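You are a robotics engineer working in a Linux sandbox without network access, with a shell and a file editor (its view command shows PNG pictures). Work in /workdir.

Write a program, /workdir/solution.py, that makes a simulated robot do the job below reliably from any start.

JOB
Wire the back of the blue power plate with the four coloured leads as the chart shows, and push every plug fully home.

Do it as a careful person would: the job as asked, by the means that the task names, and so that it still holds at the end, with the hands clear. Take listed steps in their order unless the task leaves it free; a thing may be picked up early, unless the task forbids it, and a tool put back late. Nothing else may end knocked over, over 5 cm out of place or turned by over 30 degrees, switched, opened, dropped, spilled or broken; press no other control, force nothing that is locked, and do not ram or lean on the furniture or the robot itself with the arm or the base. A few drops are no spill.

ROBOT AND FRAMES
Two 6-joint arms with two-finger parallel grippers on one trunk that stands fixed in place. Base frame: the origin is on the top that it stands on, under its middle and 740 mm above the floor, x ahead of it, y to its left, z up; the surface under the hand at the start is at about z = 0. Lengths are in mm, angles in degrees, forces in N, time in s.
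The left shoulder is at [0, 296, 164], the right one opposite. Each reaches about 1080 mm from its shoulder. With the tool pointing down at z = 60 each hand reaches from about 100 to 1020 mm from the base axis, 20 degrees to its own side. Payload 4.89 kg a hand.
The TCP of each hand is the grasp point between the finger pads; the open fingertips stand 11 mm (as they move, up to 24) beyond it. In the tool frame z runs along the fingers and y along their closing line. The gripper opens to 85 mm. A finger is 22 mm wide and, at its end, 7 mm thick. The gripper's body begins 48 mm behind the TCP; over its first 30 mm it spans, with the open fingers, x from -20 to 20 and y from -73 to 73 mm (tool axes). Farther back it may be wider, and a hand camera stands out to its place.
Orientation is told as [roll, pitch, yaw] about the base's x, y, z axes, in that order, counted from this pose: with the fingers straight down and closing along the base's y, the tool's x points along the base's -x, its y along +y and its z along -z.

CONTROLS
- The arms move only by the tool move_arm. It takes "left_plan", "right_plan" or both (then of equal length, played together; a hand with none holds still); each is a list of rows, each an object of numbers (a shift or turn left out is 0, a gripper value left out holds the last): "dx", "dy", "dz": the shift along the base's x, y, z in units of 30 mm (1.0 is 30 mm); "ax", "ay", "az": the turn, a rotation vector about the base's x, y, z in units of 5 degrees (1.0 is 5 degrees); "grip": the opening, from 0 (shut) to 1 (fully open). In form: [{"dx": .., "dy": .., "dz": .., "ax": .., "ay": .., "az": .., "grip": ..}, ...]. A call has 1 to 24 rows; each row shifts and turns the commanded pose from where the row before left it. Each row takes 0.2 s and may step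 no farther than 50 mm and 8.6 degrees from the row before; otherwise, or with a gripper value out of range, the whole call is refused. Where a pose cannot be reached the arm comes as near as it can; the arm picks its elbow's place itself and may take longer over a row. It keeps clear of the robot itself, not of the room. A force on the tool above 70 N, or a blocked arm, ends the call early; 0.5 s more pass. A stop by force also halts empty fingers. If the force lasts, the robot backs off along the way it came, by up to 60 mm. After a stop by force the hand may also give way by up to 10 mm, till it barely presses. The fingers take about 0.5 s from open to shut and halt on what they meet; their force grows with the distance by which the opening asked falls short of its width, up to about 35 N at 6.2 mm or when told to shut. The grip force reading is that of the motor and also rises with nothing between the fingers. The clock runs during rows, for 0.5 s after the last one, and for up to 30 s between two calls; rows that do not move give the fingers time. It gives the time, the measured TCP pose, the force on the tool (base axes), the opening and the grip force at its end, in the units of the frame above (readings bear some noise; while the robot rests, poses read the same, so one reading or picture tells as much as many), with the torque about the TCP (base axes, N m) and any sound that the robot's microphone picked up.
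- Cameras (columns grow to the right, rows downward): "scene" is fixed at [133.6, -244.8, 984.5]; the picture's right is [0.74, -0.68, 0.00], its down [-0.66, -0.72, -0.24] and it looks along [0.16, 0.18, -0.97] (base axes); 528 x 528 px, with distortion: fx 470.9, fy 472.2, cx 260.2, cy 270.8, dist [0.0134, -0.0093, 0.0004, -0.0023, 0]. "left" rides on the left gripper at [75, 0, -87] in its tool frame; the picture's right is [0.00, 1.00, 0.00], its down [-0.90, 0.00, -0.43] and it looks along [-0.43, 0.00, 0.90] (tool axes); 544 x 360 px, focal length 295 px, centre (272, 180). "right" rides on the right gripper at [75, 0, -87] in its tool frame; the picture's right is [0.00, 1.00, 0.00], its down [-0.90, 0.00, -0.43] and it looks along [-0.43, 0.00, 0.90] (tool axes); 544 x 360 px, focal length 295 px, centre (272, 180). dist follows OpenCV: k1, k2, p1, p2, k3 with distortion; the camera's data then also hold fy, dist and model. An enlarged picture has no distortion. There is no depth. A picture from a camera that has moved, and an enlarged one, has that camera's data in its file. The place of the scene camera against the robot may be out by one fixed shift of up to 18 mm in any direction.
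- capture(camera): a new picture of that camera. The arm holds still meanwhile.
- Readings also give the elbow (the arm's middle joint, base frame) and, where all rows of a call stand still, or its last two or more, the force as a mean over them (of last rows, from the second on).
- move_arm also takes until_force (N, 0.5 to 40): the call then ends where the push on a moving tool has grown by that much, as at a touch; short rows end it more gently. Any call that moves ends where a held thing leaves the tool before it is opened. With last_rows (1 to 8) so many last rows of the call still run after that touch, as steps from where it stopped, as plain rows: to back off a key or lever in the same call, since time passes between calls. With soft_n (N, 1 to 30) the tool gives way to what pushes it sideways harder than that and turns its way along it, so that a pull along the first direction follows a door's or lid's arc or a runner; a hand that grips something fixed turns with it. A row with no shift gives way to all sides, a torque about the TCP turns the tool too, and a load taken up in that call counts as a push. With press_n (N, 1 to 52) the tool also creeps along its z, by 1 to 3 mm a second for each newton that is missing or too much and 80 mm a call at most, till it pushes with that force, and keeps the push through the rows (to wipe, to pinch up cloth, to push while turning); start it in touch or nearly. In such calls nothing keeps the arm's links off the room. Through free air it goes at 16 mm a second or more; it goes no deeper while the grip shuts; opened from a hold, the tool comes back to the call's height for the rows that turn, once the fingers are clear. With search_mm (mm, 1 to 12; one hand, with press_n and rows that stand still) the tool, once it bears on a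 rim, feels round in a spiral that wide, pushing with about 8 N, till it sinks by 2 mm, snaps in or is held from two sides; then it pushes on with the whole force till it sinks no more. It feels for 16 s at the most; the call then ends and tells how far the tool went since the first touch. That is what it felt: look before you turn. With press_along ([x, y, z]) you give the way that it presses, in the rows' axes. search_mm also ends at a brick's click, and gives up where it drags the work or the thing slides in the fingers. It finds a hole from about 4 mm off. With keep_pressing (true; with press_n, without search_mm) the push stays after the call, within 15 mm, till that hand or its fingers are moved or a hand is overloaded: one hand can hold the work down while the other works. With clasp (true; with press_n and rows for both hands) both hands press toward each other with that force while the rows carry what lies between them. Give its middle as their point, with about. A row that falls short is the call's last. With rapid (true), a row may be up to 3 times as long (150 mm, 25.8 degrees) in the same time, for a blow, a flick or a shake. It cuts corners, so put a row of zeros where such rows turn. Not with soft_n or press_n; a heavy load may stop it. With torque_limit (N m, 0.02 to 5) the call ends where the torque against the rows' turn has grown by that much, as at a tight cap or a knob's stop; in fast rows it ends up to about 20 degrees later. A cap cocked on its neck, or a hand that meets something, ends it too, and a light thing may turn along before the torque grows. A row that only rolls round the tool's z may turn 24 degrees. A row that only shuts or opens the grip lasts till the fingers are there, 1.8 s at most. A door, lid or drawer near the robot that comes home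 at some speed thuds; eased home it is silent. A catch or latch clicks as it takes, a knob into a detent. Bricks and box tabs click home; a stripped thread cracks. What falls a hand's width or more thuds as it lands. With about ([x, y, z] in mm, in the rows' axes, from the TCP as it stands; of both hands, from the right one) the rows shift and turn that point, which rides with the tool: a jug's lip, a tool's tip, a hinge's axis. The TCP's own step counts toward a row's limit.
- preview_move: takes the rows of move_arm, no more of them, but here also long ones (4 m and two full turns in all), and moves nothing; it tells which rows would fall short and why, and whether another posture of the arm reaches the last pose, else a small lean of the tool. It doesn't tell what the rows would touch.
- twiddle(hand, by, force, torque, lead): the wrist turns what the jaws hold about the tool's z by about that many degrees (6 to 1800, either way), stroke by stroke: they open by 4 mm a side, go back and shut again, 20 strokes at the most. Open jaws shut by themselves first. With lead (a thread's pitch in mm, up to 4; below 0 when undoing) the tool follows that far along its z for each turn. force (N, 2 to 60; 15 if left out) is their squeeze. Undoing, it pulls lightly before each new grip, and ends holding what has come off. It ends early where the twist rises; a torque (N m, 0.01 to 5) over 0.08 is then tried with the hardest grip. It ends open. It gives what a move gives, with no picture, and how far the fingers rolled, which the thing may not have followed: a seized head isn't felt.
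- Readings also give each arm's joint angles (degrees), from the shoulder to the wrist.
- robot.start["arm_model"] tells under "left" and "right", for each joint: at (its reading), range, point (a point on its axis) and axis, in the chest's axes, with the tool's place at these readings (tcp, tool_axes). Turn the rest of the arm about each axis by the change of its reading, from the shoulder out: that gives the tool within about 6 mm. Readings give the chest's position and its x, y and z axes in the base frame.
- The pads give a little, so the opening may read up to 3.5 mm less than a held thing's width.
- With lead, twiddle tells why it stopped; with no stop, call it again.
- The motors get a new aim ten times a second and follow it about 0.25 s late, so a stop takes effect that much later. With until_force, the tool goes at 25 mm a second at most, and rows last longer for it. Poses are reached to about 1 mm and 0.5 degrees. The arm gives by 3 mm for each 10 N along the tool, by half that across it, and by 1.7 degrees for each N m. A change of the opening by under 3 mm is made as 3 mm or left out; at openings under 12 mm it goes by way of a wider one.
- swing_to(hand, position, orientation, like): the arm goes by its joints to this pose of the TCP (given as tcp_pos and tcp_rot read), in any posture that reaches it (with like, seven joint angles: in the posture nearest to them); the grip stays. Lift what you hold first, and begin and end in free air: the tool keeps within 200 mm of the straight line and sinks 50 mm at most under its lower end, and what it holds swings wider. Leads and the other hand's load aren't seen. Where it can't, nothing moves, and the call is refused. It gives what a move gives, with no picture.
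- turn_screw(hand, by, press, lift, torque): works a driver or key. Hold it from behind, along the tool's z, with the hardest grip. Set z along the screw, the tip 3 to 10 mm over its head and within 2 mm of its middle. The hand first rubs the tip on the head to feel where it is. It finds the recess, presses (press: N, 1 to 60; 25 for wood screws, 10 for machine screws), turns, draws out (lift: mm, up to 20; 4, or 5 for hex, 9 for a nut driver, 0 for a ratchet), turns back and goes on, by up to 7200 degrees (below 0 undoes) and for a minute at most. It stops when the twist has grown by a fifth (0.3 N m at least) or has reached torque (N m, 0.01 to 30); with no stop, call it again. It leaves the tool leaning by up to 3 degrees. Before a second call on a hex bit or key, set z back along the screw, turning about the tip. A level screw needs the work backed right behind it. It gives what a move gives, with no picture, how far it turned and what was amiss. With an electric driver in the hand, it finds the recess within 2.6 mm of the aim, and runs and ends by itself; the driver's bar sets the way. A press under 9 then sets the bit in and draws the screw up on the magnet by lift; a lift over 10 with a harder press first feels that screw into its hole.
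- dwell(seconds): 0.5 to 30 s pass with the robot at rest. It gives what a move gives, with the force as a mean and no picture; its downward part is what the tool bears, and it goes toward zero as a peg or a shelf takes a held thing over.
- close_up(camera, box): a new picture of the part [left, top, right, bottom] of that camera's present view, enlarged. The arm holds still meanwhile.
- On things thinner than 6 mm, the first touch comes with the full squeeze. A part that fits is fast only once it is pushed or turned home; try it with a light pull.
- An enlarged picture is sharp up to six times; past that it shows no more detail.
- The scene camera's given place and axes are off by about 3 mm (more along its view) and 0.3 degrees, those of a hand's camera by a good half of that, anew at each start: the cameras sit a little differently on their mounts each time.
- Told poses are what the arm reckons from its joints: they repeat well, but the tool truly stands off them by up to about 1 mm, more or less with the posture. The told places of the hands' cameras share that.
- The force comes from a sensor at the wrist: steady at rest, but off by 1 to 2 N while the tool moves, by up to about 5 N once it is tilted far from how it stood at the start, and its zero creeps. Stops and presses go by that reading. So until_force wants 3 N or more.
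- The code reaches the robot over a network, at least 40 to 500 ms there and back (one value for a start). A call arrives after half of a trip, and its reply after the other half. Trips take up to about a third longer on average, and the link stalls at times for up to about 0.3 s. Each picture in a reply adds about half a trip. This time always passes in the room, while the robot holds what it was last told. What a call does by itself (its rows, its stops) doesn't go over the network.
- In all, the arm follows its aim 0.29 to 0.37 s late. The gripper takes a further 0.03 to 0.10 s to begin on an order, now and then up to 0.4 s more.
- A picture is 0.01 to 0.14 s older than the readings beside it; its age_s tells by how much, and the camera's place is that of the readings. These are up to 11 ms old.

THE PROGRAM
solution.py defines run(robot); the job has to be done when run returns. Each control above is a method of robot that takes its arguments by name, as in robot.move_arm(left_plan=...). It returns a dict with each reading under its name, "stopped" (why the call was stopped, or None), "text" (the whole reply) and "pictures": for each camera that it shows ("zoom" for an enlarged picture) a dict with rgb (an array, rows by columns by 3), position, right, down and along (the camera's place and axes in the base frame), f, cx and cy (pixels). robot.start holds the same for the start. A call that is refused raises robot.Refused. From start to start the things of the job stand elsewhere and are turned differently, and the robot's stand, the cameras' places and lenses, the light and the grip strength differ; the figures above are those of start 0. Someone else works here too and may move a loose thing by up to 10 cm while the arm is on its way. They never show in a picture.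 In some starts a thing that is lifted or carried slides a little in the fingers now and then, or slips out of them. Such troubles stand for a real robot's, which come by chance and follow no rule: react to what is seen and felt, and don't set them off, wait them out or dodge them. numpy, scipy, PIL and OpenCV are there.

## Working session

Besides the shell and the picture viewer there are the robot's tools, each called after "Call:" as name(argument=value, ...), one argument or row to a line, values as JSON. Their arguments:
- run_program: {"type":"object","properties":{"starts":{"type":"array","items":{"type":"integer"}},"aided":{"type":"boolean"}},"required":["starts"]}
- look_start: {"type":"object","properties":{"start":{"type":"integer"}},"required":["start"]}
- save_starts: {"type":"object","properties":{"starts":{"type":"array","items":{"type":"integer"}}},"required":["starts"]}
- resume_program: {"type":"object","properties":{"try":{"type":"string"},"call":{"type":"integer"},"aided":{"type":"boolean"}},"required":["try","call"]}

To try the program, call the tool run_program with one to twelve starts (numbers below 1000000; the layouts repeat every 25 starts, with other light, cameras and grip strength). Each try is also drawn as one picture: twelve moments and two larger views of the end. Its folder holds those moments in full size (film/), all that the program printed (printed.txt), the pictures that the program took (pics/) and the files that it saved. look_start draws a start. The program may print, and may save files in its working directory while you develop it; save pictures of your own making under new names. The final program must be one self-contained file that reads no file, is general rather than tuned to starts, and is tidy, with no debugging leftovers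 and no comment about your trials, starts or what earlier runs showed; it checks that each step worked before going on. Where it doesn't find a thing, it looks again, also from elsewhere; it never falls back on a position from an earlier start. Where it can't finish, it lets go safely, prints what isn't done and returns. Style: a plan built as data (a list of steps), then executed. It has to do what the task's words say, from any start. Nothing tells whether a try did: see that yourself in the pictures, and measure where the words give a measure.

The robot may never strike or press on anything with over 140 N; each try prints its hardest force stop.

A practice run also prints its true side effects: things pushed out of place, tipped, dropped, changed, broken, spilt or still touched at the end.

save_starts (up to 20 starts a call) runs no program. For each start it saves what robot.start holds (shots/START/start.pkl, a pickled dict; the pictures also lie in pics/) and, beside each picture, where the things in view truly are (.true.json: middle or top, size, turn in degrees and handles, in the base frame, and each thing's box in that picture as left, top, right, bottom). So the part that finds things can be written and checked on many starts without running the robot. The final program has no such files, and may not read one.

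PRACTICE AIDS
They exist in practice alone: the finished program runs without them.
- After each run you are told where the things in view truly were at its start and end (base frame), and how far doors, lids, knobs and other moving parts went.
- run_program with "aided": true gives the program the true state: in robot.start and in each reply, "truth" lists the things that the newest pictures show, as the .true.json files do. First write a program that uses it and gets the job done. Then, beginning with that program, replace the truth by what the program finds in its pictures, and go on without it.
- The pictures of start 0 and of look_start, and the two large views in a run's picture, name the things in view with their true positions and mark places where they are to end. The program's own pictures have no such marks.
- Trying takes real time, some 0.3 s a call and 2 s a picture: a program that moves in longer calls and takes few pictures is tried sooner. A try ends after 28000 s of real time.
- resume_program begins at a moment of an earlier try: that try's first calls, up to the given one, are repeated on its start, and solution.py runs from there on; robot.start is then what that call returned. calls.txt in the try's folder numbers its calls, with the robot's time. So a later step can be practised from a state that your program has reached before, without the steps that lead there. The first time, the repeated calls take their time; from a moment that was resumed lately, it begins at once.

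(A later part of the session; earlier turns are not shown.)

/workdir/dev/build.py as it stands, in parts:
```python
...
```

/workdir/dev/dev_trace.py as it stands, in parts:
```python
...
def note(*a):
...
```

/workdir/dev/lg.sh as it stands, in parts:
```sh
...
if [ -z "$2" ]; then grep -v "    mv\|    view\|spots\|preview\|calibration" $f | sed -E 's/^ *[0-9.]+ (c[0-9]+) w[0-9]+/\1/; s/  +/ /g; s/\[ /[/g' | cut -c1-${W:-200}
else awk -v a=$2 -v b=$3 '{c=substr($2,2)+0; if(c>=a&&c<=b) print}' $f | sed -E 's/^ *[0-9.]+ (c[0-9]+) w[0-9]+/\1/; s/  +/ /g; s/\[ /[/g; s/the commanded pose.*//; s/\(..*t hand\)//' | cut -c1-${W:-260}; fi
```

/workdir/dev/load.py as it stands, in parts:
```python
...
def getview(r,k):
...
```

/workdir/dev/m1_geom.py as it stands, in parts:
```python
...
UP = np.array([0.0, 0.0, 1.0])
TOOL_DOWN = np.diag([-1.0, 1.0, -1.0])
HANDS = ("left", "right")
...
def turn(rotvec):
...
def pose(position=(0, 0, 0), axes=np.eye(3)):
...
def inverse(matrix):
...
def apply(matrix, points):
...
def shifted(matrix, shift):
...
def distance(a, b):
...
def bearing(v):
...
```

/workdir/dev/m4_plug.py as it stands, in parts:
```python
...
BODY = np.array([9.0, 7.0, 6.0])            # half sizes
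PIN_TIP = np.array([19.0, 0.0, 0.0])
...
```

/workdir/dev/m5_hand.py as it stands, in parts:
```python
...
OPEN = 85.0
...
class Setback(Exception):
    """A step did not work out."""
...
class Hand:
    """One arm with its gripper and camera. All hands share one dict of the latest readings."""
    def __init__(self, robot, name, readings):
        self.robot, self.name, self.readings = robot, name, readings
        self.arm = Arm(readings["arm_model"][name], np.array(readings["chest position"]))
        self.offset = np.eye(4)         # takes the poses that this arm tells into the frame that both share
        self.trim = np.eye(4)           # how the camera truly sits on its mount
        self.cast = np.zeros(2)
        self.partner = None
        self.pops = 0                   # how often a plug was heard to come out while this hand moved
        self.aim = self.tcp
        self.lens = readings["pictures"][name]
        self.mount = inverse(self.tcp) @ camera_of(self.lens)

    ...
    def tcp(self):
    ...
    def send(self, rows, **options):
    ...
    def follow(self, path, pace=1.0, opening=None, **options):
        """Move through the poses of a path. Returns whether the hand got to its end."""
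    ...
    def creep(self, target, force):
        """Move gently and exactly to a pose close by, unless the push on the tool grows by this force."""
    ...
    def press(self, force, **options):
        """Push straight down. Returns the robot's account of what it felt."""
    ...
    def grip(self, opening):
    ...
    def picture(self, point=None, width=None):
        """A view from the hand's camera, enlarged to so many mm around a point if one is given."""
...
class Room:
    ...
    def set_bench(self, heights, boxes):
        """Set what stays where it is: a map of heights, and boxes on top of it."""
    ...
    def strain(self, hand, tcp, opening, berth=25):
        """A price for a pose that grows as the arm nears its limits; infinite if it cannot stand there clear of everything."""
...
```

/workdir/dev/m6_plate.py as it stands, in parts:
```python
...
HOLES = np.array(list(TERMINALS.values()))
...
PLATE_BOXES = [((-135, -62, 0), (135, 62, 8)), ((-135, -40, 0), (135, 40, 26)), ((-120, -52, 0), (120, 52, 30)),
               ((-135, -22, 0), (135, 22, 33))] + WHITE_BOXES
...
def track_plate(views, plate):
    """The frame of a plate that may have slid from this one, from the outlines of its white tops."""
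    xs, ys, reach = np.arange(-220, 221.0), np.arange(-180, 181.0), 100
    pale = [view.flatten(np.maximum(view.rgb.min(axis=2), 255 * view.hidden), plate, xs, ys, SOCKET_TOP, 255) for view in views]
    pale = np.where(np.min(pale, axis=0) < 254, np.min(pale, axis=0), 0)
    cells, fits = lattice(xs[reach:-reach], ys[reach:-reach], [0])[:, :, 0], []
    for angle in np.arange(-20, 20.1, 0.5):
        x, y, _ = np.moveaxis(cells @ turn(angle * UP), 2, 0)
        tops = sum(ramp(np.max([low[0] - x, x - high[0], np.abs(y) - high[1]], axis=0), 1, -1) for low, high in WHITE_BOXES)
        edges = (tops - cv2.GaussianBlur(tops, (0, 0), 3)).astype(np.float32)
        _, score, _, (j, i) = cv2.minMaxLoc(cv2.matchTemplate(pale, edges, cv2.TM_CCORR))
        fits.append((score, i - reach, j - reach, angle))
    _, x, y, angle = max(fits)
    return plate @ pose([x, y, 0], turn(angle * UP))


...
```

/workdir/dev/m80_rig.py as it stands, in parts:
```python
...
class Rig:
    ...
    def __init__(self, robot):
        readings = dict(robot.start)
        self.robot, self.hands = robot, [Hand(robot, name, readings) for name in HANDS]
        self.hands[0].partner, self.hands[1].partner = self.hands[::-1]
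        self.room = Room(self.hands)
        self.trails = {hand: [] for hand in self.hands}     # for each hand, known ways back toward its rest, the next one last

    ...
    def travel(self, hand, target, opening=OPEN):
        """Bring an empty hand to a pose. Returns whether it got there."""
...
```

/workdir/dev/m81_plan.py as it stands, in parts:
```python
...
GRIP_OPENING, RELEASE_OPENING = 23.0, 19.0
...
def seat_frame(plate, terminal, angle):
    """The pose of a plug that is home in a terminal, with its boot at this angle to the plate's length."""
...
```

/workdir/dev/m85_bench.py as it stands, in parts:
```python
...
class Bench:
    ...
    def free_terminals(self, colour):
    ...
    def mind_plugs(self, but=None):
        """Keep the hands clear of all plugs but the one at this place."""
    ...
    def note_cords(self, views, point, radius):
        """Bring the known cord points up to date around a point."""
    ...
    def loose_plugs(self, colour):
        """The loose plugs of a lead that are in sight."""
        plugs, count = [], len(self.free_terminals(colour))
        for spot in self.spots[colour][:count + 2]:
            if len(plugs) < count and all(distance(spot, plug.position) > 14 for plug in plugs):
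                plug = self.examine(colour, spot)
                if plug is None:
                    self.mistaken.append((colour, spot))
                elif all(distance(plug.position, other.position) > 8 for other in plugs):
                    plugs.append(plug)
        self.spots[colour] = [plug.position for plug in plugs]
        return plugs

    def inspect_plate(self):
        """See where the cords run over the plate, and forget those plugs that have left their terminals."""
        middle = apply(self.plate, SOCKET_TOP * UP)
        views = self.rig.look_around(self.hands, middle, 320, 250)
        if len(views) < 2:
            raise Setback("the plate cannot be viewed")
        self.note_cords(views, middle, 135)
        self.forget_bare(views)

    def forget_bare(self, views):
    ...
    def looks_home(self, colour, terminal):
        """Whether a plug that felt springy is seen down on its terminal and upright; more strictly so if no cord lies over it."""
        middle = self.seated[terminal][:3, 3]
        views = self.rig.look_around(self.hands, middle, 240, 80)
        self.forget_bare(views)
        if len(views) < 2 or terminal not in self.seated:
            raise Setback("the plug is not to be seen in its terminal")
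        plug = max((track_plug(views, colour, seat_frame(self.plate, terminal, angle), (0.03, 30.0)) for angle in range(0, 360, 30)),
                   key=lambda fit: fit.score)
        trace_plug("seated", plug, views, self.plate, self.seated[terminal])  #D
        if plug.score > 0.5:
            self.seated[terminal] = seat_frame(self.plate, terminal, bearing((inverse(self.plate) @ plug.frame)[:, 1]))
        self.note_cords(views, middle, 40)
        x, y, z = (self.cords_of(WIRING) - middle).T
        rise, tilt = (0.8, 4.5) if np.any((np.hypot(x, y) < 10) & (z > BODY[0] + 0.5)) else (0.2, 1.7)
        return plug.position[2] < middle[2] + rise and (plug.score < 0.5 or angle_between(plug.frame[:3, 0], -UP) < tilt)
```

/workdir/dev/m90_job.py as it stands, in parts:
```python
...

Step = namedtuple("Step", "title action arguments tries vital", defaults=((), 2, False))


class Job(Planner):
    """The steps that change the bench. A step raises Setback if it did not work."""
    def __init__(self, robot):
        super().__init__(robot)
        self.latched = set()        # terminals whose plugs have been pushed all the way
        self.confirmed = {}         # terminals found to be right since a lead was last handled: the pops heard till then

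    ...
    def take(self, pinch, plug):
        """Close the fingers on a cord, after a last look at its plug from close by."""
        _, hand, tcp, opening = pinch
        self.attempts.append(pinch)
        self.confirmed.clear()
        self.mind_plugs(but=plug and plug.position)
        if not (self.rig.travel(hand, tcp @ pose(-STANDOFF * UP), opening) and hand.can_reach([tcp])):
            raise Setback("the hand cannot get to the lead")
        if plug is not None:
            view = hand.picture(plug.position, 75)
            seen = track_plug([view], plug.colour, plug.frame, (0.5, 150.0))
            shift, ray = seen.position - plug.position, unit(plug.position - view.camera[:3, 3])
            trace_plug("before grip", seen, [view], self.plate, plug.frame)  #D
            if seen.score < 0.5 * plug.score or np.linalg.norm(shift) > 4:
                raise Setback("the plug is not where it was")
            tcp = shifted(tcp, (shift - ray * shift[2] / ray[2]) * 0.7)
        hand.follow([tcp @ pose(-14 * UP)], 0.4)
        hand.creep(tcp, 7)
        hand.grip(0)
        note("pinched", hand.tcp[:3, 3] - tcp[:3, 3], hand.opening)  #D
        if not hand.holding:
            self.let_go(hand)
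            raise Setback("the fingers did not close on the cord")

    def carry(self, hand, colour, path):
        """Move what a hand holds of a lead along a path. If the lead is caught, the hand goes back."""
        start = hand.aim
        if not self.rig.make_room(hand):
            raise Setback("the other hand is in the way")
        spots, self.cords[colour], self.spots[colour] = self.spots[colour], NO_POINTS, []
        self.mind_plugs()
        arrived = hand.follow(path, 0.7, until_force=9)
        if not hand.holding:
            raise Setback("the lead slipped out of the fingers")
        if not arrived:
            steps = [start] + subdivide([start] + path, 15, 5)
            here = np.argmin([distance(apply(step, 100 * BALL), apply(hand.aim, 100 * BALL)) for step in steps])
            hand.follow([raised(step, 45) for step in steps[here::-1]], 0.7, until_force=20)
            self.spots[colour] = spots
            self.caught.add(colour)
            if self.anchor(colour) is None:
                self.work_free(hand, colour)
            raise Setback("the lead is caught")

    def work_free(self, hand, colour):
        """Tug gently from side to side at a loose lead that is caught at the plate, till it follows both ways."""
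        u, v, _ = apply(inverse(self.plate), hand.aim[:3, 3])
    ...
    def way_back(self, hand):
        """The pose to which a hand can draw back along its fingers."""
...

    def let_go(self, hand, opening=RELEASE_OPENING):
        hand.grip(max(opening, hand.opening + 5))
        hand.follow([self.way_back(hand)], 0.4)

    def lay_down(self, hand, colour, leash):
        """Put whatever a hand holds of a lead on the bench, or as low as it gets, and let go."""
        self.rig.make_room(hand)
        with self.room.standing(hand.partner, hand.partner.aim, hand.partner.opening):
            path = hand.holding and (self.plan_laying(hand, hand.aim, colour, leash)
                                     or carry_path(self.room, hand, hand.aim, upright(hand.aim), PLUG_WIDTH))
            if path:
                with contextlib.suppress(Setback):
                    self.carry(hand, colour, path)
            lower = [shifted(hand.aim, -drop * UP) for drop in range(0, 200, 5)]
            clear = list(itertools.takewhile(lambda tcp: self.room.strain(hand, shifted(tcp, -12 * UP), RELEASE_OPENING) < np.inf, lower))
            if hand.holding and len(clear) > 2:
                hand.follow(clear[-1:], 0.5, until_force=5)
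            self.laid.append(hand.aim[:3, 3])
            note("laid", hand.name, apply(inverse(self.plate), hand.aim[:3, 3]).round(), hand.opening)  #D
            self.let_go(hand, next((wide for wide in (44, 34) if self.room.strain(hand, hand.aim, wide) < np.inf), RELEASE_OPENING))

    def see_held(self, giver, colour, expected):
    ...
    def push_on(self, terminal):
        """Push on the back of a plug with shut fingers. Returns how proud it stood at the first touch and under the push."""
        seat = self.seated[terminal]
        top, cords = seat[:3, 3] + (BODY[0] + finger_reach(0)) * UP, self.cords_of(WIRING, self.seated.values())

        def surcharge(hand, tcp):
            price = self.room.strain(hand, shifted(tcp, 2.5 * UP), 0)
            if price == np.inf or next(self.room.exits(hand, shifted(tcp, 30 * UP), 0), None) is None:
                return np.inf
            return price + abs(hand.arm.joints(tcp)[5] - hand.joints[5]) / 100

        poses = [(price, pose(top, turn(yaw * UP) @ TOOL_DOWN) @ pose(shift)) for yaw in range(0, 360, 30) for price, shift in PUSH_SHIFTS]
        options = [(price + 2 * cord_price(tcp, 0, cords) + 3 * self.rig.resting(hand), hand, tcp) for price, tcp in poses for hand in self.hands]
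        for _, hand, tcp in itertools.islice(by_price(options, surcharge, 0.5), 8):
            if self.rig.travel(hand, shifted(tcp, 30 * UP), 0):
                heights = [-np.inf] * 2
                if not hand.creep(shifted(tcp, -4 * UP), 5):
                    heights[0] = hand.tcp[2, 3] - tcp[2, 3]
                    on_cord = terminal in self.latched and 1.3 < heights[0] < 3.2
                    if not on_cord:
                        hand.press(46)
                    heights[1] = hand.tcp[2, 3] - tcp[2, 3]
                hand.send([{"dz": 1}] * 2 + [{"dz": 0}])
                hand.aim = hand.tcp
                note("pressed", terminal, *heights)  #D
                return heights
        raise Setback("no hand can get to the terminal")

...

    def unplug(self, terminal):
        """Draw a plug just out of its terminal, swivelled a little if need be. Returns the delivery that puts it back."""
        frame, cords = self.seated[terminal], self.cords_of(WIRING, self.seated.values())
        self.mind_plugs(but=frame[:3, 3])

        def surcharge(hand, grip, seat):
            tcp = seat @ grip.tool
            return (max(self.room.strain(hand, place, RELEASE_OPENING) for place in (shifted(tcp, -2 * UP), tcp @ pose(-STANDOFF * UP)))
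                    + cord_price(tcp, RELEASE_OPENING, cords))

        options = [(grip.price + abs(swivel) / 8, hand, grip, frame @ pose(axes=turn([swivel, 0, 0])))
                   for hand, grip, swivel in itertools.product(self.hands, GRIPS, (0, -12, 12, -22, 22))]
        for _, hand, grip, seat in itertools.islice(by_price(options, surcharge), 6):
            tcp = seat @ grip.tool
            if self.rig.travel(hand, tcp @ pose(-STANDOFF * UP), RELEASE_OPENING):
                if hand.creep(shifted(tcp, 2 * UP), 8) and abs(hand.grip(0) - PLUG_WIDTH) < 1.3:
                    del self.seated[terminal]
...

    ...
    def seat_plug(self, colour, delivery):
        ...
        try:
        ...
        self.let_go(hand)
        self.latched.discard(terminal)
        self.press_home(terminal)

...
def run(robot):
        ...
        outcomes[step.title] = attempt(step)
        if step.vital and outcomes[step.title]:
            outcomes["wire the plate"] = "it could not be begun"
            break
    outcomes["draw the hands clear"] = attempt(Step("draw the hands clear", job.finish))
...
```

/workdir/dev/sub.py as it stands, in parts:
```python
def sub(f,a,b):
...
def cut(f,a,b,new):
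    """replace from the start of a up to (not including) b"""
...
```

```bash
cd /workdir/dev; mkdir -p old/v37; cp m[0-9]*_*.py old/v37/; cat > e.py <<'E'
from sub import *
sub('m6_plate.py','np.arange(-20, 20.1, 0.5)','np.arange(-30, 30.1, 0.5)')
sub('m80_rig.py','''        readings = dict(robot.start)
        self.robot, self.hands = robot, [Hand(robot, name, readings) for name in HANDS]
''','''        self.robot, self.readings = robot, dict(robot.start)
        self.hands = [Hand(robot, name, self.readings) for name in HANDS]
''')
sub('m5_hand.py','''        self.aim = self.tcp
        self.lens =''','''        self.levels = []                # how proud the plugs stood under this hand's pushes
        self.aim = self.tcp
        self.lens =''')
# bench
sub('m85_bench.py','''        self.spots[colour] = [plug.position for plug in plugs]
        return plugs
''','''        self.spots[colour] = [plug.position for plug in plugs]
        for plug, terminal in itertools.product(plugs, self.free_terminals(colour)):
            if distance(apply(plug.frame, PIN_TIP), apply(self.seat_of(plug, terminal), PIN_TIP)) < 6:
                self.seated[terminal] = self.seat_of(plug, terminal)
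                raise Setback("a plug that seemed loose is in its terminal")
        return plugs

    def seat_of(self, plug, terminal):
        """The pose that a plug has when it is home in a terminal, turned as it is now."""
        return seat_frame(self.plate, terminal, bearing((inverse(self.plate) @ plug.frame)[:, 1]))
''')
sub('m85_bench.py','''        self.note_cords(views, middle, 135)
        self.forget_bare(views)
''','''        plate = track_plate(views, self.plate)
        if np.linalg.norm(apply(plate, HOLES) - apply(self.plate, HOLES), axis=1).max() > 2.5:
            self.move_plate(plate)
            raise Setback("the plate has slid")
        self.note_cords(views, middle, 135)
        self.forget_bare(views)

    def move_plate(self, plate):
        """Reckon with the plate and its plugs in a new place."""
        note("SLID", (inverse(self.plate) @ plate)[:2, 3], bearing((inverse(self.plate) @ plate)[:, 0]))  #D
        vacated = np.all(np.abs(apply(inverse(self.plate), self.room.cells)) < np.add(PLATE_BOXES[0][1], 4), axis=2)
        self.seated = {name: plate @ inverse(self.plate) @ frame for name, frame in self.seated.items()}
        self.plate = plate
        self.fixtures[:len(PLATE_BOXES)] = [(plate, *box) for box in PLATE_BOXES]
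        self.room.set_bench(np.where(vacated, 0, self.room.bench), self.fixtures)
        self.mind_plugs()
''')
sub('m85_bench.py','''            self.seated[terminal] = seat_frame(self.plate, terminal, bearing((inverse(self.plate) @ plug.frame)[:, 1]))
''','''            self.seated[terminal] = self.seat_of(plug, terminal)
''')
sub('m85_bench.py','''        rise, tilt = (0.8, 4.5) if np.any((np.hypot(x, y) < 10) & (z > BODY[0] + 0.5)) else (0.2, 1.7)
        return plug.position[2] < middle[2] + rise and''','''        tilt = 4.5 if np.any((np.hypot(x, y) < 10) & (z > BODY[0] + 0.5)) else 1.7
        return plug.position[2] < middle[2] + 0.2 and''')
# job
sub('m90_job.py','''defaults=((), 2, False))
''','''defaults=((), 2, False))
PATIENCE = 6000.0           # after so many seconds, a step that does not work ends the job
''')
sub('m90_job.py','''        self.latched = set()        # terminals whose plugs have been pushed all the way
''','')
cut('m90_job.py','    def let_go(','    def lay_down(','''    def widest(self, hand, limit=OPEN):
        """How far a hand can open where it stands."""
        return next((wide for wide in (OPEN, 60, 44, 34) if wide <= limit and self.room.strain(hand, hand.aim, wide) < np.inf), RELEASE_OPENING)

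    def let_go(self, hand, opening=RELEASE_OPENING):
        """Open the fingers, draw back and spread them, which sheds a cord that hangs on one of them."""
        hand.grip(max(opening, hand.opening + 5))
        back = self.way_back(hand)
        for force in (5, 8, 12):
            arrived = hand.follow([back], 0.4, until_force=force)
            if not arrived: note("HOOKED", hand.name)  #D
            if self.widest(hand) > hand.opening + 3:
                hand.grip(self.widest(hand))
            if arrived:
                break

''')
sub('m90_job.py','''next((wide for wide in (44, 34) if self.room.strain(hand, hand.aim, wide) < np.inf), RELEASE_OPENING))
''','''self.widest(hand, 44))
''')
sub('m90_job.py','''"""Push on the back of a plug with shut fingers. Returns how proud it stood at the first touch and under the push."""''',
'''"""Push on the back of a plug with shut fingers. Returns the hand, and how proud the plug stood at the touch and under the push."""''')
cut('m90_job.py','''            if self.rig.travel(hand, shifted(tcp, 30 * UP), 0):''','    def unplug(','''            hand.grip(0)
            if hand.holding:
                note("CORD IN FINGERS", hand.opening)  #D
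                self.let_go(hand, self.widest(hand))
            elif self.rig.travel(hand, shifted(tcp, 30 * UP), 0):
                touched = pushed = -np.inf
                if not hand.creep(shifted(tcp, -4 * UP), 5):
                    touched = hand.tcp[2, 3] - tcp[2, 3]
                    hand.press(46)
                    pushed = hand.tcp[2, 3] - tcp[2, 3]
                hand.send([{"dz": 1}] * 2 + [{"dz": 0}])
                hand.aim = hand.tcp
                note("pressed", terminal, touched, pushed)  #D
                return hand, touched, pushed
        raise Setback("no hand can get to the terminal")

    def press_home(self, terminal):
        """Push a plug home. Returns whether it felt firm and as low as the others."""
        self.mind_plugs()
        hand, touched, pushed = self.push_on(terminal)
        if pushed < -3:
            self.inspect_plate()
            self.seated.pop(terminal, None)
            raise Setback("the plug is not in its terminal")
        hand.levels.append(pushed)
        return touched - pushed < 0.75 and pushed < min(0.4, np.percentile(hand.levels, 25)) + 0.6

''')
sub('m90_job.py','''        self.latched.discard(terminal)
''','')
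sub('m90_job.py','''        if step.vital and outcomes[step.title]:
            outcomes["wire the plate"] = "it could not be begun"
''','''        if outcomes[step.title] and (step.vital or job.rig.readings["clock"] > PATIENCE):
            outcomes["the remaining steps"] = "they were given up"
''')
E
python3 e.py; python3 build.py; python3 lint.py; ls /workdir/runs/037_start299/state8* /workdir/runs/037_start299/state7* /workdir/runs/033_start249/state[78]*; ls /workdir/runs/033_start249 | grep -v "^v[0-9]\|^state"; awk '{c=substr($2,2)+0; if (c>=803 && c<=830) print}' /workdir/runs/033_start249/log.txt | cut -c1-200; sed -n 803,812p /workdir/runs/033_start249/calls.txt | cut -c1-200
```

```text
2633 lines
unused {'size'}
self? {'CORNER', 'SCALE', 'CELL'}
once ['__getattr__'] longest 280
/workdir/runs/033_start249/state726.pkl
/workdir/runs/033_start249/state813.pkl
/workdir/runs/033_start249/state818.pkl
/workdir/runs/033_start249/state832.pkl
/workdir/runs/033_start249/state841.pkl
/workdir/runs/033_start249/state846.pkl
/workdir/runs/033_start249/state851.pkl
/workdir/runs/033_start249/state856.pkl
/workdir/runs/033_start249/state861.pkl
/workdir/runs/033_start249/state866.pkl
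/workdir/runs/033_start249/state871.pkl
/workdir/runs/037_start299/state773.pkl
/workdir/runs/037_start299/state858.pkl
/workdir/runs/037_start299/state863.pkl
/workdir/runs/037_start299/state868.pkl
bench.pkl
calls.txt
film
film.png
log.txt
pics
plugs.pkl
printed.txt
solution.py
unders.pkl
1324.3 c804 w1983    mv l 21  [612.8, 498.5, 424.8] [-0.4, 0.1, -0.2] F [-0.6, -1.0, 0.7] [0.14, -0.07, 0.0] o 85.2
1324.3 c804 w1983 under [181, 182, 183] red -0.31 [ 1.57 -0.32  8.  ]
1332.9 c805 w2006    mv r 5 {'press_n': 20, 'press_along': [0, 0, -1], 'search_mm': 5} [373.1, -54.9, 86.3] [0.2, 14.0, 33.8] F [1.2, 0.7, 0.2] [-0.08, 0.11, 0.02] o 12.0 the right tool went since the
1334.7 c806 w2011    mv r 5 {'press_n': 28, 'press_along': [0, 0, -1]} [373.6, -54.4, 82.9] [0.1, 14.5, 33.8] F [-3.7, -2.5, 23.8] [-0.26, 0.35, 0.05] o 12.0 heard: snap
1334.7 c806 w2011 inserted [-0.21 -0.02  0.97] False True
1336.4 c807 w2015    mv r 1  [373.6, -54.4, 82.8] [0.1, 14.6, 33.8] F [-0.3, -0.1, 0.4] [0.01, -0.01, 0.04] o 18.8
1338.5 c808 w2021    mv r 7  [393.8, -43.8, 168.7] [0.6, 14.1, 33.9] F [0.1, -9.2, -8.4] [0.32, 0.01, 0.0] o 19.5
1340.6 c810 w2026    mv r 6  [368.0, -55.7, 124.3] [-0.5, -0.1, -0.1] F [-0.8, -0.4, 1.3] [0.05, -0.1, 0.02] o 1.5
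1342.9 c811 w2032    mv r 5 {'until_force': 5} [368.5, -57.4, 92.8] [0.1, 0.1, -0.1] F [0.0, 0.3, 1.8] [-0.04, -0.04, 0.03] o 1.5 stopped in row 5 (right hand): the force on the tool changed by as muc
1344.6 c812 w2037    mv r 5 {'press_n': 46, 'press_along': [0, 0, -1]} [368.6, -57.1, 91.8] [0.2, 0.0, -0.1] F [-9.5, -4.2, 44.7] [-0.25, 0.12, 0.02] o 1.5
1345.9 c813 w2041    mv r 3  [368.2, -57.7, 135.2] [0.1, 0.1, -0.1] F [-0.1, -0.1, 1.2] [-0.01, 0.0, 0.0] o 1.5
1345.9 c813 w2041 pressed inlet E 0.85 -0.15
1345.9 c813 w2041 STEP push home the plug of inlet E
1347.8 c815 w2046    mv r 5  [368.0, -58.1, 121.4] [0.1, 0.1, -0.1] F [-1.6, -0.4, 1.0] [0.05, -0.19, 0.03] o 1.5
1350.0 c816 w2052    mv r 5 {'until_force': 5} [368.2, -58.0, 92.2] [0.1, 0.1, -0.1] F [-0.5, -0.9, 2.1] [0.14, -0.1, 0.03] o 1.5 stopped in row 5 (right hand): the force on the tool changed by as muc
1351.7 c817 w2058    mv r 5 {'press_n': 46, 'press_along': [0, 0, -1]} [368.6, -57.7, 91.8] [0.1, 0.0, -0.1] F [-10.4, -8.0, 45.2] [-0.08, 0.17, 0.03] o 1.5
1353.0 c818 w2062    mv r 3  [368.2, -58.0, 134.8] [0.1, 0.1, -0.1] F [-0.9, 0.1, 0.7] [-0.02, -0.11, -0.01] o 1.5
1353.0 c818 w2062 pressed inlet E 0.25 -0.15
1353.0 c818 w2062 STEP push home the plug of socket E
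1355.3 c820 w2069    mv r 7  [396.5, -216.5, 121.8] [0.1, 0.1, -0.1] F [-1.0, -0.7, 0.9] [0.09, -0.12, 0.02] o 1.5 heard: pop
1357.5 c821 w2074    mv r 5 {'until_force': 5} [397.8, -216.5, 92.9] [0.1, 0.0, -0.1] F [0.6, -0.4, 2.1] [0.03, -0.15, 0.01] o 1.5 stopped in row 5 (right hand): the force on the tool changed by as mu
1359.2 c822 w2079    mv r 5 {'press_n': 46, 'press_along': [0, 0, -1]} [398.7, -216.7, 91.6] [0.1, -0.2, -0.1] F [-7.3, -2.8, 44.3] [0.04, 0.17, 0.02] o 1.5
1360.5 c823 w2083    mv r 3  [397.1, -217.0, 135.7] [0.1, 0.1, -0.1] F [-0.1, -0.3, 1.4] [0.04, 0.02, 0.0] o 1.5
1360.5 c823 w2083 pressed socket E 1.29 -0.01
1362.9 c825 w2088    mv r 6  [423.6, -231.3, 186.7] [0.1, 25.5, -30.0] F [0.2, 1.3, -0.7] [-0.18, 0.12, 0.08] o 85.2
1362.9 c826 w2089    view 184 right [ 397.49 -216.54  294.63] [ 0.  0. -1.] 1060
1365.2 c828 w2094    mv r 5  [462.6, -269.9, 159.3] [-19.3, 49.0, -69.0] F [-1.3, 1.9, -1.1] [-0.15, 0.04, 0.09] o 85.2
1365.2 c829 w2095    view 185 right [ 492.74 -271.66  266.58] [-0.41  0.23 -0.88] 1060
803 1319.3 s preview_move
804 1324.3 s move_arm
805 1332.9 s move_arm
806 1334.7 s move_arm
807 1336.4 s move_arm
808 1338.5 s move_arm
809 1338.7 s preview_move
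810 1340.6 s move_arm
811 1342.9 s move_arm
812 1344.6 s move_arm
```

```bash
cd /workdir/dev; cat > x_shed.py <<'E'

_plan0 = Job.plan
def _shed(self):
    L, R = self.hands
    for h in self.hands: h.aim = h.tcp
    L.aim = self.room.rests[L]
    self.mind_plugs(but=self.seated["inlet E"][:3, 3])
    R.picture(self.seated["inlet E"][:3, 3], 120)
    self.let_go(R)
    R.picture()
    self.press_home("inlet E")
    R.picture()
def _shove(self):
    L, R = self.hands
    self.mind_plugs()
    a = pose(apply(self.plate, (128, 85, 42)), turn(bearing(self.plate[:, 1]) * UP) @ TOOL_DOWN)
    if self.rig.travel(R, shifted(a, 40 * UP), 0):
        R.follow([a, a, shifted(a, -50 * self.plate[:3, 1]), a, shifted(a, 90 * UP)], 0.15)
def _plan(self):
    p = _plan0(self); k = [s.title for s in p].index("push home the plug of inlet E")
    return [Step(p[k].title, lambda *a: _shed(self), p[k].arguments, 1), p[k], Step("shove", lambda: _shove(self))] + p[k + 1:]
Job.plan = _plan
E
python3 build.py x_shed.py 033_start249:813
```

```text
2657 lines
```

Call:
resume_program(
  try="033_start249",
  call=806,
)

```text
start 249: the program ran to its end; ended at 6176 s after 2586 calls; force stops 0; side effects: none; picture: runs/038_start249/film.png
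truly, at the start (base frame, mm): red lead middle [206.0, -68.0, 12.0]; red plug middle [246.0, -135.0, 6.0], turned -140.0 degrees; red plug middle [257.0, 39.0, 6.0], turned 45.0 degrees; green lead middle [426.0, 65.0, 4.0]; green plug middle [292.0, 133.0, 6.0], turned 145.0 degrees; green plug middle [471.0, -70.0, 6.0], turned -40.0 degrees; yellow lead middle [252.0, -370.0, 12.0]; yellow plug middle [291.0, -294.0, 6.0], turned -160.0 degrees; yellow plug middle [296.0, -335.0, 6.0], turned 170.0 degrees; black lead middle [479.0, -379.0, 5.0]; black plug middle [437.0, -398.0, 6.0], turned -35.0 degrees; black plug middle [387.0, -422.0, 6.0], turned 6.0 degrees; wiring chart middle [662.0, -155.0, 133.0], turned -85.0 degrees; light bulb middle [457.0, 244.0, 41.0], turned -85.0 degrees; clamped power plate middle [374.0, -146.0, 25.0], turned -86.0 degrees; shade ring middle [360.0, 201.0, 8.0], turned -85.0 degrees
truly, at the end (base frame, mm): red lead middle [468.0, -52.0, 45.0]; red plug middle [416.0, -63.0, 63.0], turned -119.0 degrees; red plug middle [427.0, 14.0, 67.0], turned -97.0 degrees; green lead middle [351.0, -64.0, 58.0]; green plug middle [419.0, -146.0, 58.0], turned -64.0 degrees; green plug middle [393.0, 12.0, 68.0], turned 90.0 degrees; yellow lead middle [338.0, -75.0, 69.0]; yellow plug middle [383.0, -131.0, 59.0], turned 68.0 degrees; yellow plug middle [380.0, -63.0, 63.0], turned -50.0 degrees; black lead middle [315.0, -100.0, 56.0]; black plug middle [384.0, -164.0, 57.0], turned 139.0 degrees; black plug middle [361.0, 11.0, 67.0], turned 92.0 degrees
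 cannot be drawn out.
Setback in the step 'push home the plug of switch IN': the plug stood proud.
Setback in the step 'push home the plug of switch IN': the plug stood proud.
Setback in the step 'push home the plug of switch IN': the plug stood proud.
Setback in the step 'push home the plug of inlet E': a plug that is not home cannot be drawn out.
Setback in the step 'push home the plug of inlet E': a plug that is not home cannot be drawn out.
Setback in the step 'push home the plug of inlet E': a plug that is not home cannot be drawn out.
Setback in the step 'push home the plug of socket E': the plug does not go in.
Setback in the step 'push home the plug of socket E': the plate has slid.
Setback in the step 'push home the plug of socket E': the plug stood proud.
Setback in the step 'connect plug 2 of the yellow lead': the lead could only be laid in a handier place.
Setback in the step 'connect plug 2 of the yellow lead': the plate has slid.
Setback in the step 'connect plug 2 of the yellow lead': the lead is caught.
Setback in the step 'connect plug 2 of the yellow lead': the lead is caught.
Setback in the step 'connect plug 2 of the yellow lead': the plate has slid.
Setback in the step 'push home the plug of switch OUT': the plug stood proud.
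Setback in the step 'push home the plug of switch OUT': the plug stood proud.
Setback in the step 'push home the plug of switch OUT': the plug stood proud.
Setback in the step 'push home the plug of socket L': the plate has slid.
Setback in the step 'push home the plug of socket L': the plug does not go in.
Setback in the step 'push home the plug of socket L': the plug stood proud.
Setback in the step 'push home the plug of socket N': the plug stood proud.
Setback in the step 'push home the plug of socket N': the plug stood proud.
Setback in the step 'push home the plug of socket N': the plug stood proud.
Not done: push home the plug of inlet E (a plug that is not home cannot be drawn out).
Not done: push home the plug of socket E (the plug stood proud).
Not done: connect plug 2 of the yellow lead (the plate has slid).
Not done: push home the plug of switch OUT (the plug stood proud).
Not done: push home the plug of socket L (the plug stood proud).
Not done: push home the plug of socket N (the plug stood proud).
Not done: push home the plug of inlet L (a plug that is not home cannot be drawn out).
Not done: push home the plug of switch IN (the plug stood proud).
Not done: the remaining steps (they were given up).
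```

```bash
cd /workdir; head -75 runs/038_start249/log.txt | sed 's/press_along.: .0, 0, -1.//; s/the commanded pose.*//' | cut -c1-230; grep SLID runs/038_start249/log.txt
```

```text
   0.0 c813 w1603 STEP push home the plug of inlet E
   0.0 c814 w1604    view 0 right [332.53 -81.49 183.35] [ 0.16  0.11 -0.98] 390
1336.6 c815 w1608    mv r 1  [373.6, -54.5, 83.0] [0.1, 14.6, 33.8] F [-0.2, 0.5, 0.6] [-0.07, -0.02, 0.06] o 18.8
1341.1 c816 w1619    mv r 7 {'until_force': 5} [391.1, -43.7, 158.0] [0.4, 14.1, 33.9] F [-0.5, -1.3, -0.7] [0.07, -0.06, 0.02] o 18.8 stopped in row 6 (right hand): the force on the tool changed by as much as was asked; 
1341.1 c816 w1619 HOOKED right
1342.5 c817 w1622    mv r 1  [390.5, -43.5, 157.2] [0.5, 14.1, 33.9] F [-0.7, 0.2, -2.0] [0.06, 0.01, 0.01] o 85.2
1344.0 c818 w1625    mv r 3 {'until_force': 8} [391.0, -41.9, 164.8] [0.7, 14.1, 33.8] F [-1.1, 0.4, -4.8] [0.21, 0.08, -0.01] o 84.8 stopped in row 2 (right hand): the force on the tool changed by as much as was asked; 
1344.0 c818 w1625 HOOKED right
1345.4 c819 w1629    mv r 2 {'until_force': 12} [393.0, -41.7, 168.5] [1.4, 14.2, 33.8] F [-1.3, -0.2, -6.1] [0.23, 0.05, 0.0] o 84.8 stopped in row 2 (right hand): the force on the tool changed by as much as was asked; 
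1345.4 c819 w1629 HOOKED right
1345.4 c820 w1630    view 1 right [352.51 -70.04 268.95] [ 0.15  0.13 -0.98] 295
1347.1 c821 w1635    mv r 1  [392.6, -43.0, 168.7] [1.0, 14.1, 33.7] F [0.8, -5.1, -0.3] [0.11, 0.06, 0.04] o 1.5
1347.1 c821 w1635 CORD IN FINGERS 1.5
1349.2 c822 w1641    mv r 1  [392.3, -43.9, 165.9] [1.4, 14.1, 33.7] F [-1.6, 1.4, -5.7] [0.2, 0.03, 0.02] o 84.5
1350.4 c823 w1644    mv r 7 {'until_force': 5} [392.2, -42.7, 168.1] [1.4, 14.0, 33.7] F [-0.5, 1.3, -5.9] [0.14, 0.16, 0.02] o 84.8 stopped in row 1 (right hand): the force on the tool changed by as much as was asked; 
1350.4 c823 w1644 HOOKED right
1351.7 c824 w1648    mv r 7 {'until_force': 8} [393.1, -42.6, 169.1] [1.6, 14.2, 33.8] F [-2.0, 1.4, -7.6] [0.25, -0.01, 0.07] o 84.5 stopped in row 1 (right hand): the force on the tool changed by as much as was asked; 
1351.7 c824 w1648 HOOKED right
1353.3 c825 w1653    mv r 7 {'until_force': 12} [394.4, -40.8, 174.9] [2.7, 14.3, 33.9] F [-0.7, 2.7, -15.4] [0.57, 0.26, 0.08] o 83.5 stopped in row 2 (right hand): the force on the tool changed by as much as was asked; 
1353.3 c825 w1653 HOOKED right
1354.6 c826 w1658    mv r 1  [396.1, -42.5, 179.0] [0.7, 14.2, 33.9] F [0.6, -5.1, -7.0] [0.26, -0.07, 0.03] o 1.5
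1354.6 c826 w1658 CORD IN FINGERS 1.5
1357.3 c827 w1666    mv r 1  [394.7, -42.4, 173.1] [1.8, 14.3, 34.2] F [-0.6, 3.6, -15.3] [0.51, 0.39, 0.04] o 83.5
1358.8 c828 w1671    mv r 7 {'until_force': 5} [396.2, -39.1, 180.4] [2.8, 14.1, 34.6] F [0.7, 2.6, -17.2] [0.6, 0.45, 0.09] o 83.5 stopped in row 2 (right hand): the force on the tool changed by as much as was asked; 
1358.8 c828 w1671 HOOKED right
1360.3 c829 w1677    mv r 7 {'until_force': 8} [398.1, -38.7, 186.8] [2.9, 14.0, 34.2] F [0.5, 2.2, -16.5] [0.63, 0.4, 0.08] o 83.5 stopped in row 2 (right hand): the force on the tool changed by as much as was asked; 
1360.3 c829 w1677 HOOKED right
1362.9 c830 w1688    mv r 6 {'until_force': 12} [405.0, -36.4, 214.4] [4.1, 14.1, 34.4] F [0.9, 2.8, -19.4] [0.66, 0.45, 0.12] o 83.5 stopped in row 3 (right hand): the force on the tool changed by as much as was asked; 
1362.9 c830 w1688 HOOKED right
1364.2 c831 w1694    mv r 1  [404.8, -37.4, 213.6] [2.7, 13.8, 34.2] F [0.5, -1.0, -17.2] [0.22, 0.02, 0.04] o 1.5
1364.2 c831 w1694 CORD IN FINGERS 1.5
1367.2 c832 w1702    mv r 1  [404.4, -37.4, 209.0] [3.1, 13.3, 34.4] F [0.0, -0.4, 0.5] [0.06, 0.0, 0.0] o 85.2 heard: pop
1368.4 c833 w1706    mv r 7 {'until_force': 5} [405.3, -37.3, 215.6] [3.3, 14.0, 34.2] F [0.5, -0.6, -2.1] [0.11, 0.16, -0.02] o 85.2 stopped in row 1 (right hand): the force on the tool changed by as much as was asked; 
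1368.4 c833 w1706 HOOKED right
1369.7 c834 w1710    mv r 7 {'until_force': 8} [406.6, -37.2, 217.8] [3.6, 13.9, 34.3] F [-0.4, -1.9, -5.6] [0.28, 0.12, -0.01] o 84.8 stopped in row 1 (right hand): the force on the tool changed by as much as was asked; 
1369.7 c834 w1710 HOOKED right
1371.2 c835 w1714    mv r 7 {'until_force': 12} [407.6, -36.4, 222.6] [4.2, 14.0, 34.3] F [0.1, -0.8, -4.0] [0.19, 0.04, 0.05] o 85.2 stopped in row 2 (right hand): the force on the tool changed by as much as was asked; 
1371.2 c835 w1714 HOOKED right
1372.8 c836 w1719    mv r 1  [407.6, -37.8, 220.1] [3.1, 14.0, 34.2] F [2.7, -4.4, -4.4] [0.09, -0.03, 0.1] o 1.5
1372.8 c836 w1719 CORD IN FINGERS 1.5
1375.0 c837 w1725    mv r 1  [407.7, -38.6, 218.3] [3.2, 14.0, 34.1] F [0.2, 0.1, -0.5] [-0.03, 0.07, 0.01] o 84.8
1380.0 c838 w1731    mv r 7 {'until_force': 5} [430.9, -28.7, 320.7] [3.2, 14.0, 34.1] F [-0.4, -0.4, -0.1] [0.05, -0.01, -0.01] o 84.8
1381.5 c839 w1731    mv r 1  [430.9, -28.7, 320.5] [3.2, 14.0, 34.1] F [-0.5, -0.5, 0.0] [0.07, -0.04, -0.01] o 0.0
1383.7 c841 w1733    mv r 7  [366.9, -58.4, 123.7] [-1.1, -0.2, -30.2] F [-0.3, 0.0, 0.6] [0.0, -0.01, 0.03] o 0.0
1386.1 c842 w1741    mv r 5 {'until_force': 5} [368.6, -57.3, 87.9] [-0.1, 0.3, -30.2] F [0.2, -0.3, 1.9] [0.07, 0.04, 0.03] o 0.0
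1387.2 c843 w1745    mv r 2 {'until_force': 5} [367.6, -58.0, 87.8] [-0.1, -0.2, -29.6] F [-0.3, -0.7, 1.0] [0.1, -0.01, 0.02] o 0.0
1388.5 c844 w1748    mv r 3  [367.4, -58.2, 147.9] [-0.1, -0.2, -29.7] F [-0.9, 0.2, 0.7] [-0.03, -0.09, 0.01] o 0.0
1388.5 c844 w1748 pressed inlet E -inf -inf
1390.7 c846 w1750    mv r 5  [389.3, -172.0, 258.2] [0.1, 25.7, -60.0] F [-0.7, 1.6, 0.5] [-0.25, -0.03, 0.02] o 85.2
1390.7 c847 w1750    view 2 right [ 374.32 -146.79  366.43] [ 0.    0.01 -1.  ] 455
1393.0 c849 w1752    mv r 5  [459.6, -223.8, 225.4] [-29.9, 37.7, -102.9] F [-1.3, 0.7, -0.3] [-0.07, -0.04, -0.05] o 85.2
1393.0 c850 w1753    view 3 right [ 502.59 -220.6   328.28] [-0.4   0.24 -0.88] 455
1395.3 c852 w1754    mv r 5  [473.8, -123.1, 233.7] [-30.3, 22.3, -72.9] F [-0.1, 0.5, -0.2] [-0.06, 0.04, 0.06] o 85.2
1395.3 c853 w1755    view 4 right [502.61 -72.56 329.54] [-0.4  -0.23 -0.89] 455
1395.3 c853 w1755 SLID [-73.  43.] 10.0
1395.3 c853 w1755 SETBACK the plate has slid
1395.3 c853 w1755 STEP push home the plug of inlet E
1397.2 c854 w1756    mv r 1  [473.8, -123.2, 233.5] [-30.3, 22.4, -73.0] F [0.0, 0.5, -0.2] [-0.06, 0.05, 0.07] o 0.0
1400.2 c856 w1759    mv r 11  [391.2, 15.0, 121.3] [0.2, 0.0, -0.1] F [-0.6, -0.2, 0.7] [0.02, -0.07, 0.01] o 0.0
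1402.5 c857 w1761    mv r 5 {'until_force': 5} [390.5, 15.6, 88.4] [0.2, 0.0, -0.1] F [-0.9, -0.8, 0.8] [0.11, -0.13, 0.01] o 0.0
1403.8 c858 w1762    mv r 3  [390.9, 15.4, 148.6] [0.2, 0.0, -0.1] F [-0.1, -0.1, 0.7] [0.01, 0.0, 0.0] o 0.0
1403.8 c858 w1762 pressed inlet E -inf -inf
1406.0 c860 w1764    mv r 5  [438.0, -85.3, 257.9] [-0.2, 25.7, -29.9] F [-0.3, 0.6, 0.4] [-0.1, 0.0, 0.04] o 85.2
1406.0 c861 w1764    view 5 right [412.58 -70.35 365.93] [-0.  0. -1.] 455
1408.3 c863 w1766    mv r 5  [510.2, -142.6, 221.1] [-19.5, 49.4, -69.0] F [-1.0, 2.2, -0.8] [-0.15, 0.05, 0.13] o 85.2
1408.3 c864 w1767    view 6 right [ 540.92 -144.74  328.58] [-0.41  0.24 -0.88] 455
1410.4 c866 w1768    mv r 4  [511.2, -47.0, 234.0] [-30.8, 22.6, -72.6] F [0.6, 1.6, -0.7] [-0.18, 0.15, 0.16] o 85.2
1410.4 c867 w1769    view 7 right [540.2    3.34 329.75] [-0.41 -0.23 -0.88] 455
1410.4 c867 w1770 SETBACK the plug is not in its terminal
1410.4 c867 w1770 STEP push home the plug of inlet E
1413.7 c869 w1772    mv r 7  [584.3, -272.2, 308.1] [-0.2, 25.5, 0.1] F [0.0, 1.0, -0.3] [-0.12, 0.05, 0.08] o 85.2
1413.7 c870 w1773    view 8 right [ 554.94 -271.2   416.04] [ 0. -0. -1.] 295
1415.6 c872 w1774    mv r 3  [419.9, -312.6, 307.5] [-0.2, 25.5, 0.0] F [0.8, 0.5, -0.2] [-0.09, 0.14, 0.06] o 85.2
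1415.6 c873 w1775    view 9 right [ 390.15 -311.7   415.44] [ 0. -0. -1.] 295
1417.9 c875 w1776    mv r 5  [364.2, -89.0, 307.9] [-0.5, 25.7, 0.0] F [-0.1, 0.8, 0.2] [-0.11, 0.01, 0.07] o 85.2
1395.3 c853 w1755 SLID [-73.  43.] 10.0
2102.4 c1230 w2639 SLID [ 3. -8.] -6.0
2586.2 c1528 w3527 SLID [ 0. -4.] -3.0
4566.8 c2461 w5763 SLID [ 1. -3.] -0.0
4911.9 c2668 w6250 SLID [0. 2.] -2.0
5107.4 c2812 w6545 SLID [-4.  2.] -0.0
5395.5 c2993 w7010 SLID [ 0. -3.] -0.0
```

View /workdir/runs/038_start249/film.png

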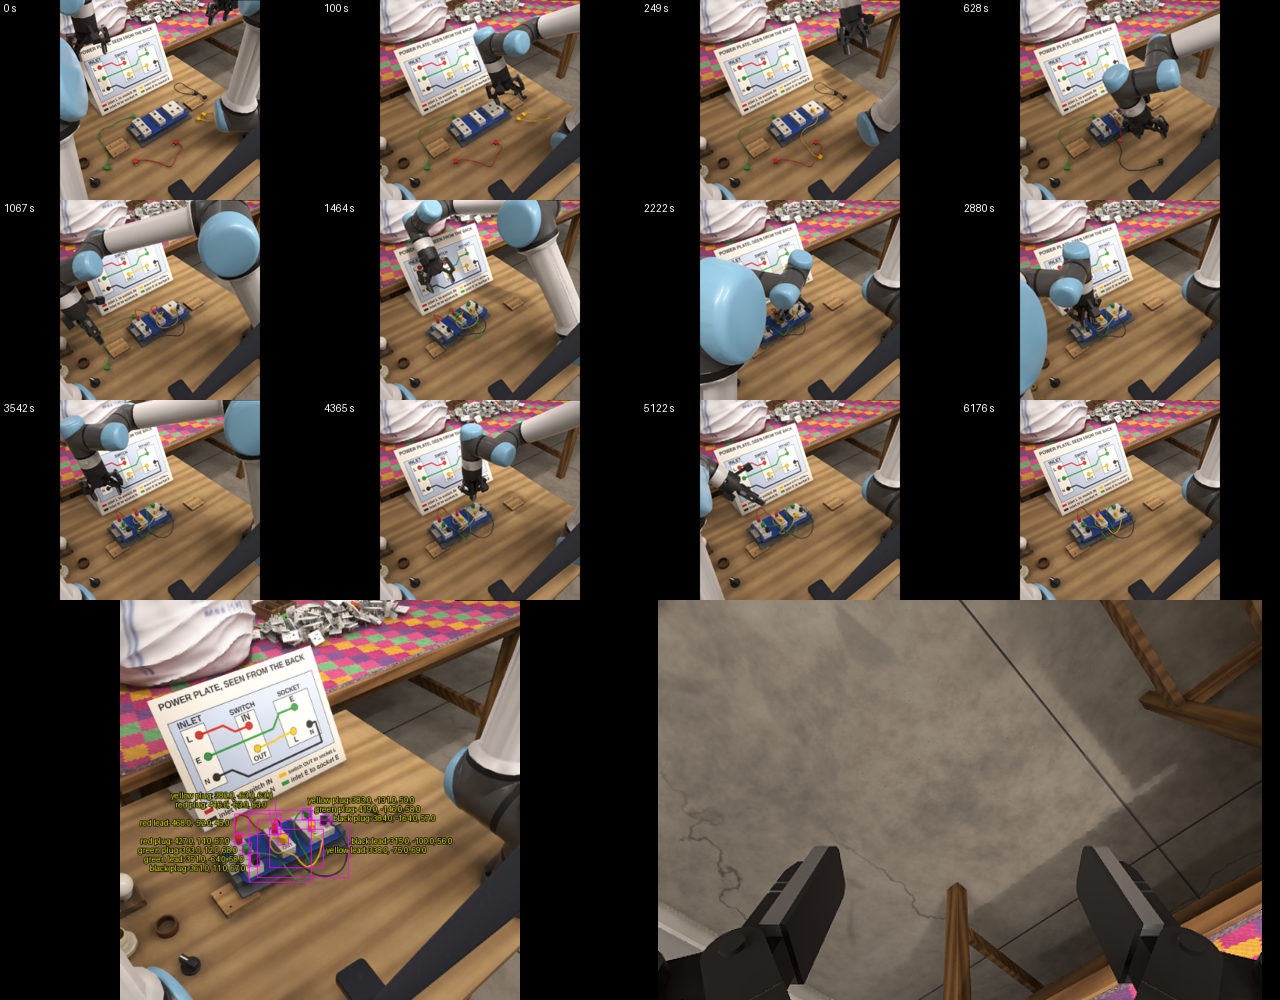

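```bash
cd /workdir/dev; cat > t.py <<'E'
from load import *
vs=[getview('038_start249',0),getview('038_start249',1)]+[getview('033_start249',k) for k in (179,180,181,182,183)]+[getview('037_start299',k) for k in (193,194)]
ims=[cv2.resize(v.rgb,(544,360)) for v in vs]
cv2.imwrite('/workdir/v/a.png',np.vstack([np.hstack(ims[k:k+3]) for k in (0,3,6)])[...,::-1])
E
python3 t.py; python3 lg.py 033_start249 726 813; python3 lg.py 037_start299 773 858; python3 lg.py 021_start122 240 340
```

```text
033_start249 pr0.1 
c726 GREEN2: ex173:0.65(-147,165,6)~ {L p6.2 [-147 165] cord31 t13 m4.6 [-100 110] s0} o1.2 held177:0.74[12,5,-4,9,-11,22] s-15 inletE120 ins(-0,-0,1)S pr-0.1(+1.0) 
037_start299 pr0.1 
c773 GREEN2: ex184:0.66(-147,166,6)~ {L p5.5 [-147 166] cord15 t14 m4.7 [-100 110] s-15} o1.6 held188:0.74[4,2,0,-1,-9,8] TW-144 s0 inletE120 ins(-0,0,3)S pr-0.0(+2.7) 
021_start122 ex87:0.71(56,71,8)~ {R p3.4 [56 71] PIN22 t15 o14 m5.0 [50 -55] s15} o4.0 bp91:0.70[1,1,2,0,1,0] TW-104 s0 switchOUT-75 !c273 sweep 50 -20 1 !c284 sweep 50 0 1 !c297 sweep 50 0 1 !c307 sweep 50 0 -1 !c318 sweep 50 0 1 ins(1,-2,1)S pr-0.5(+2.9)  pr-0.3(+1.6)
```

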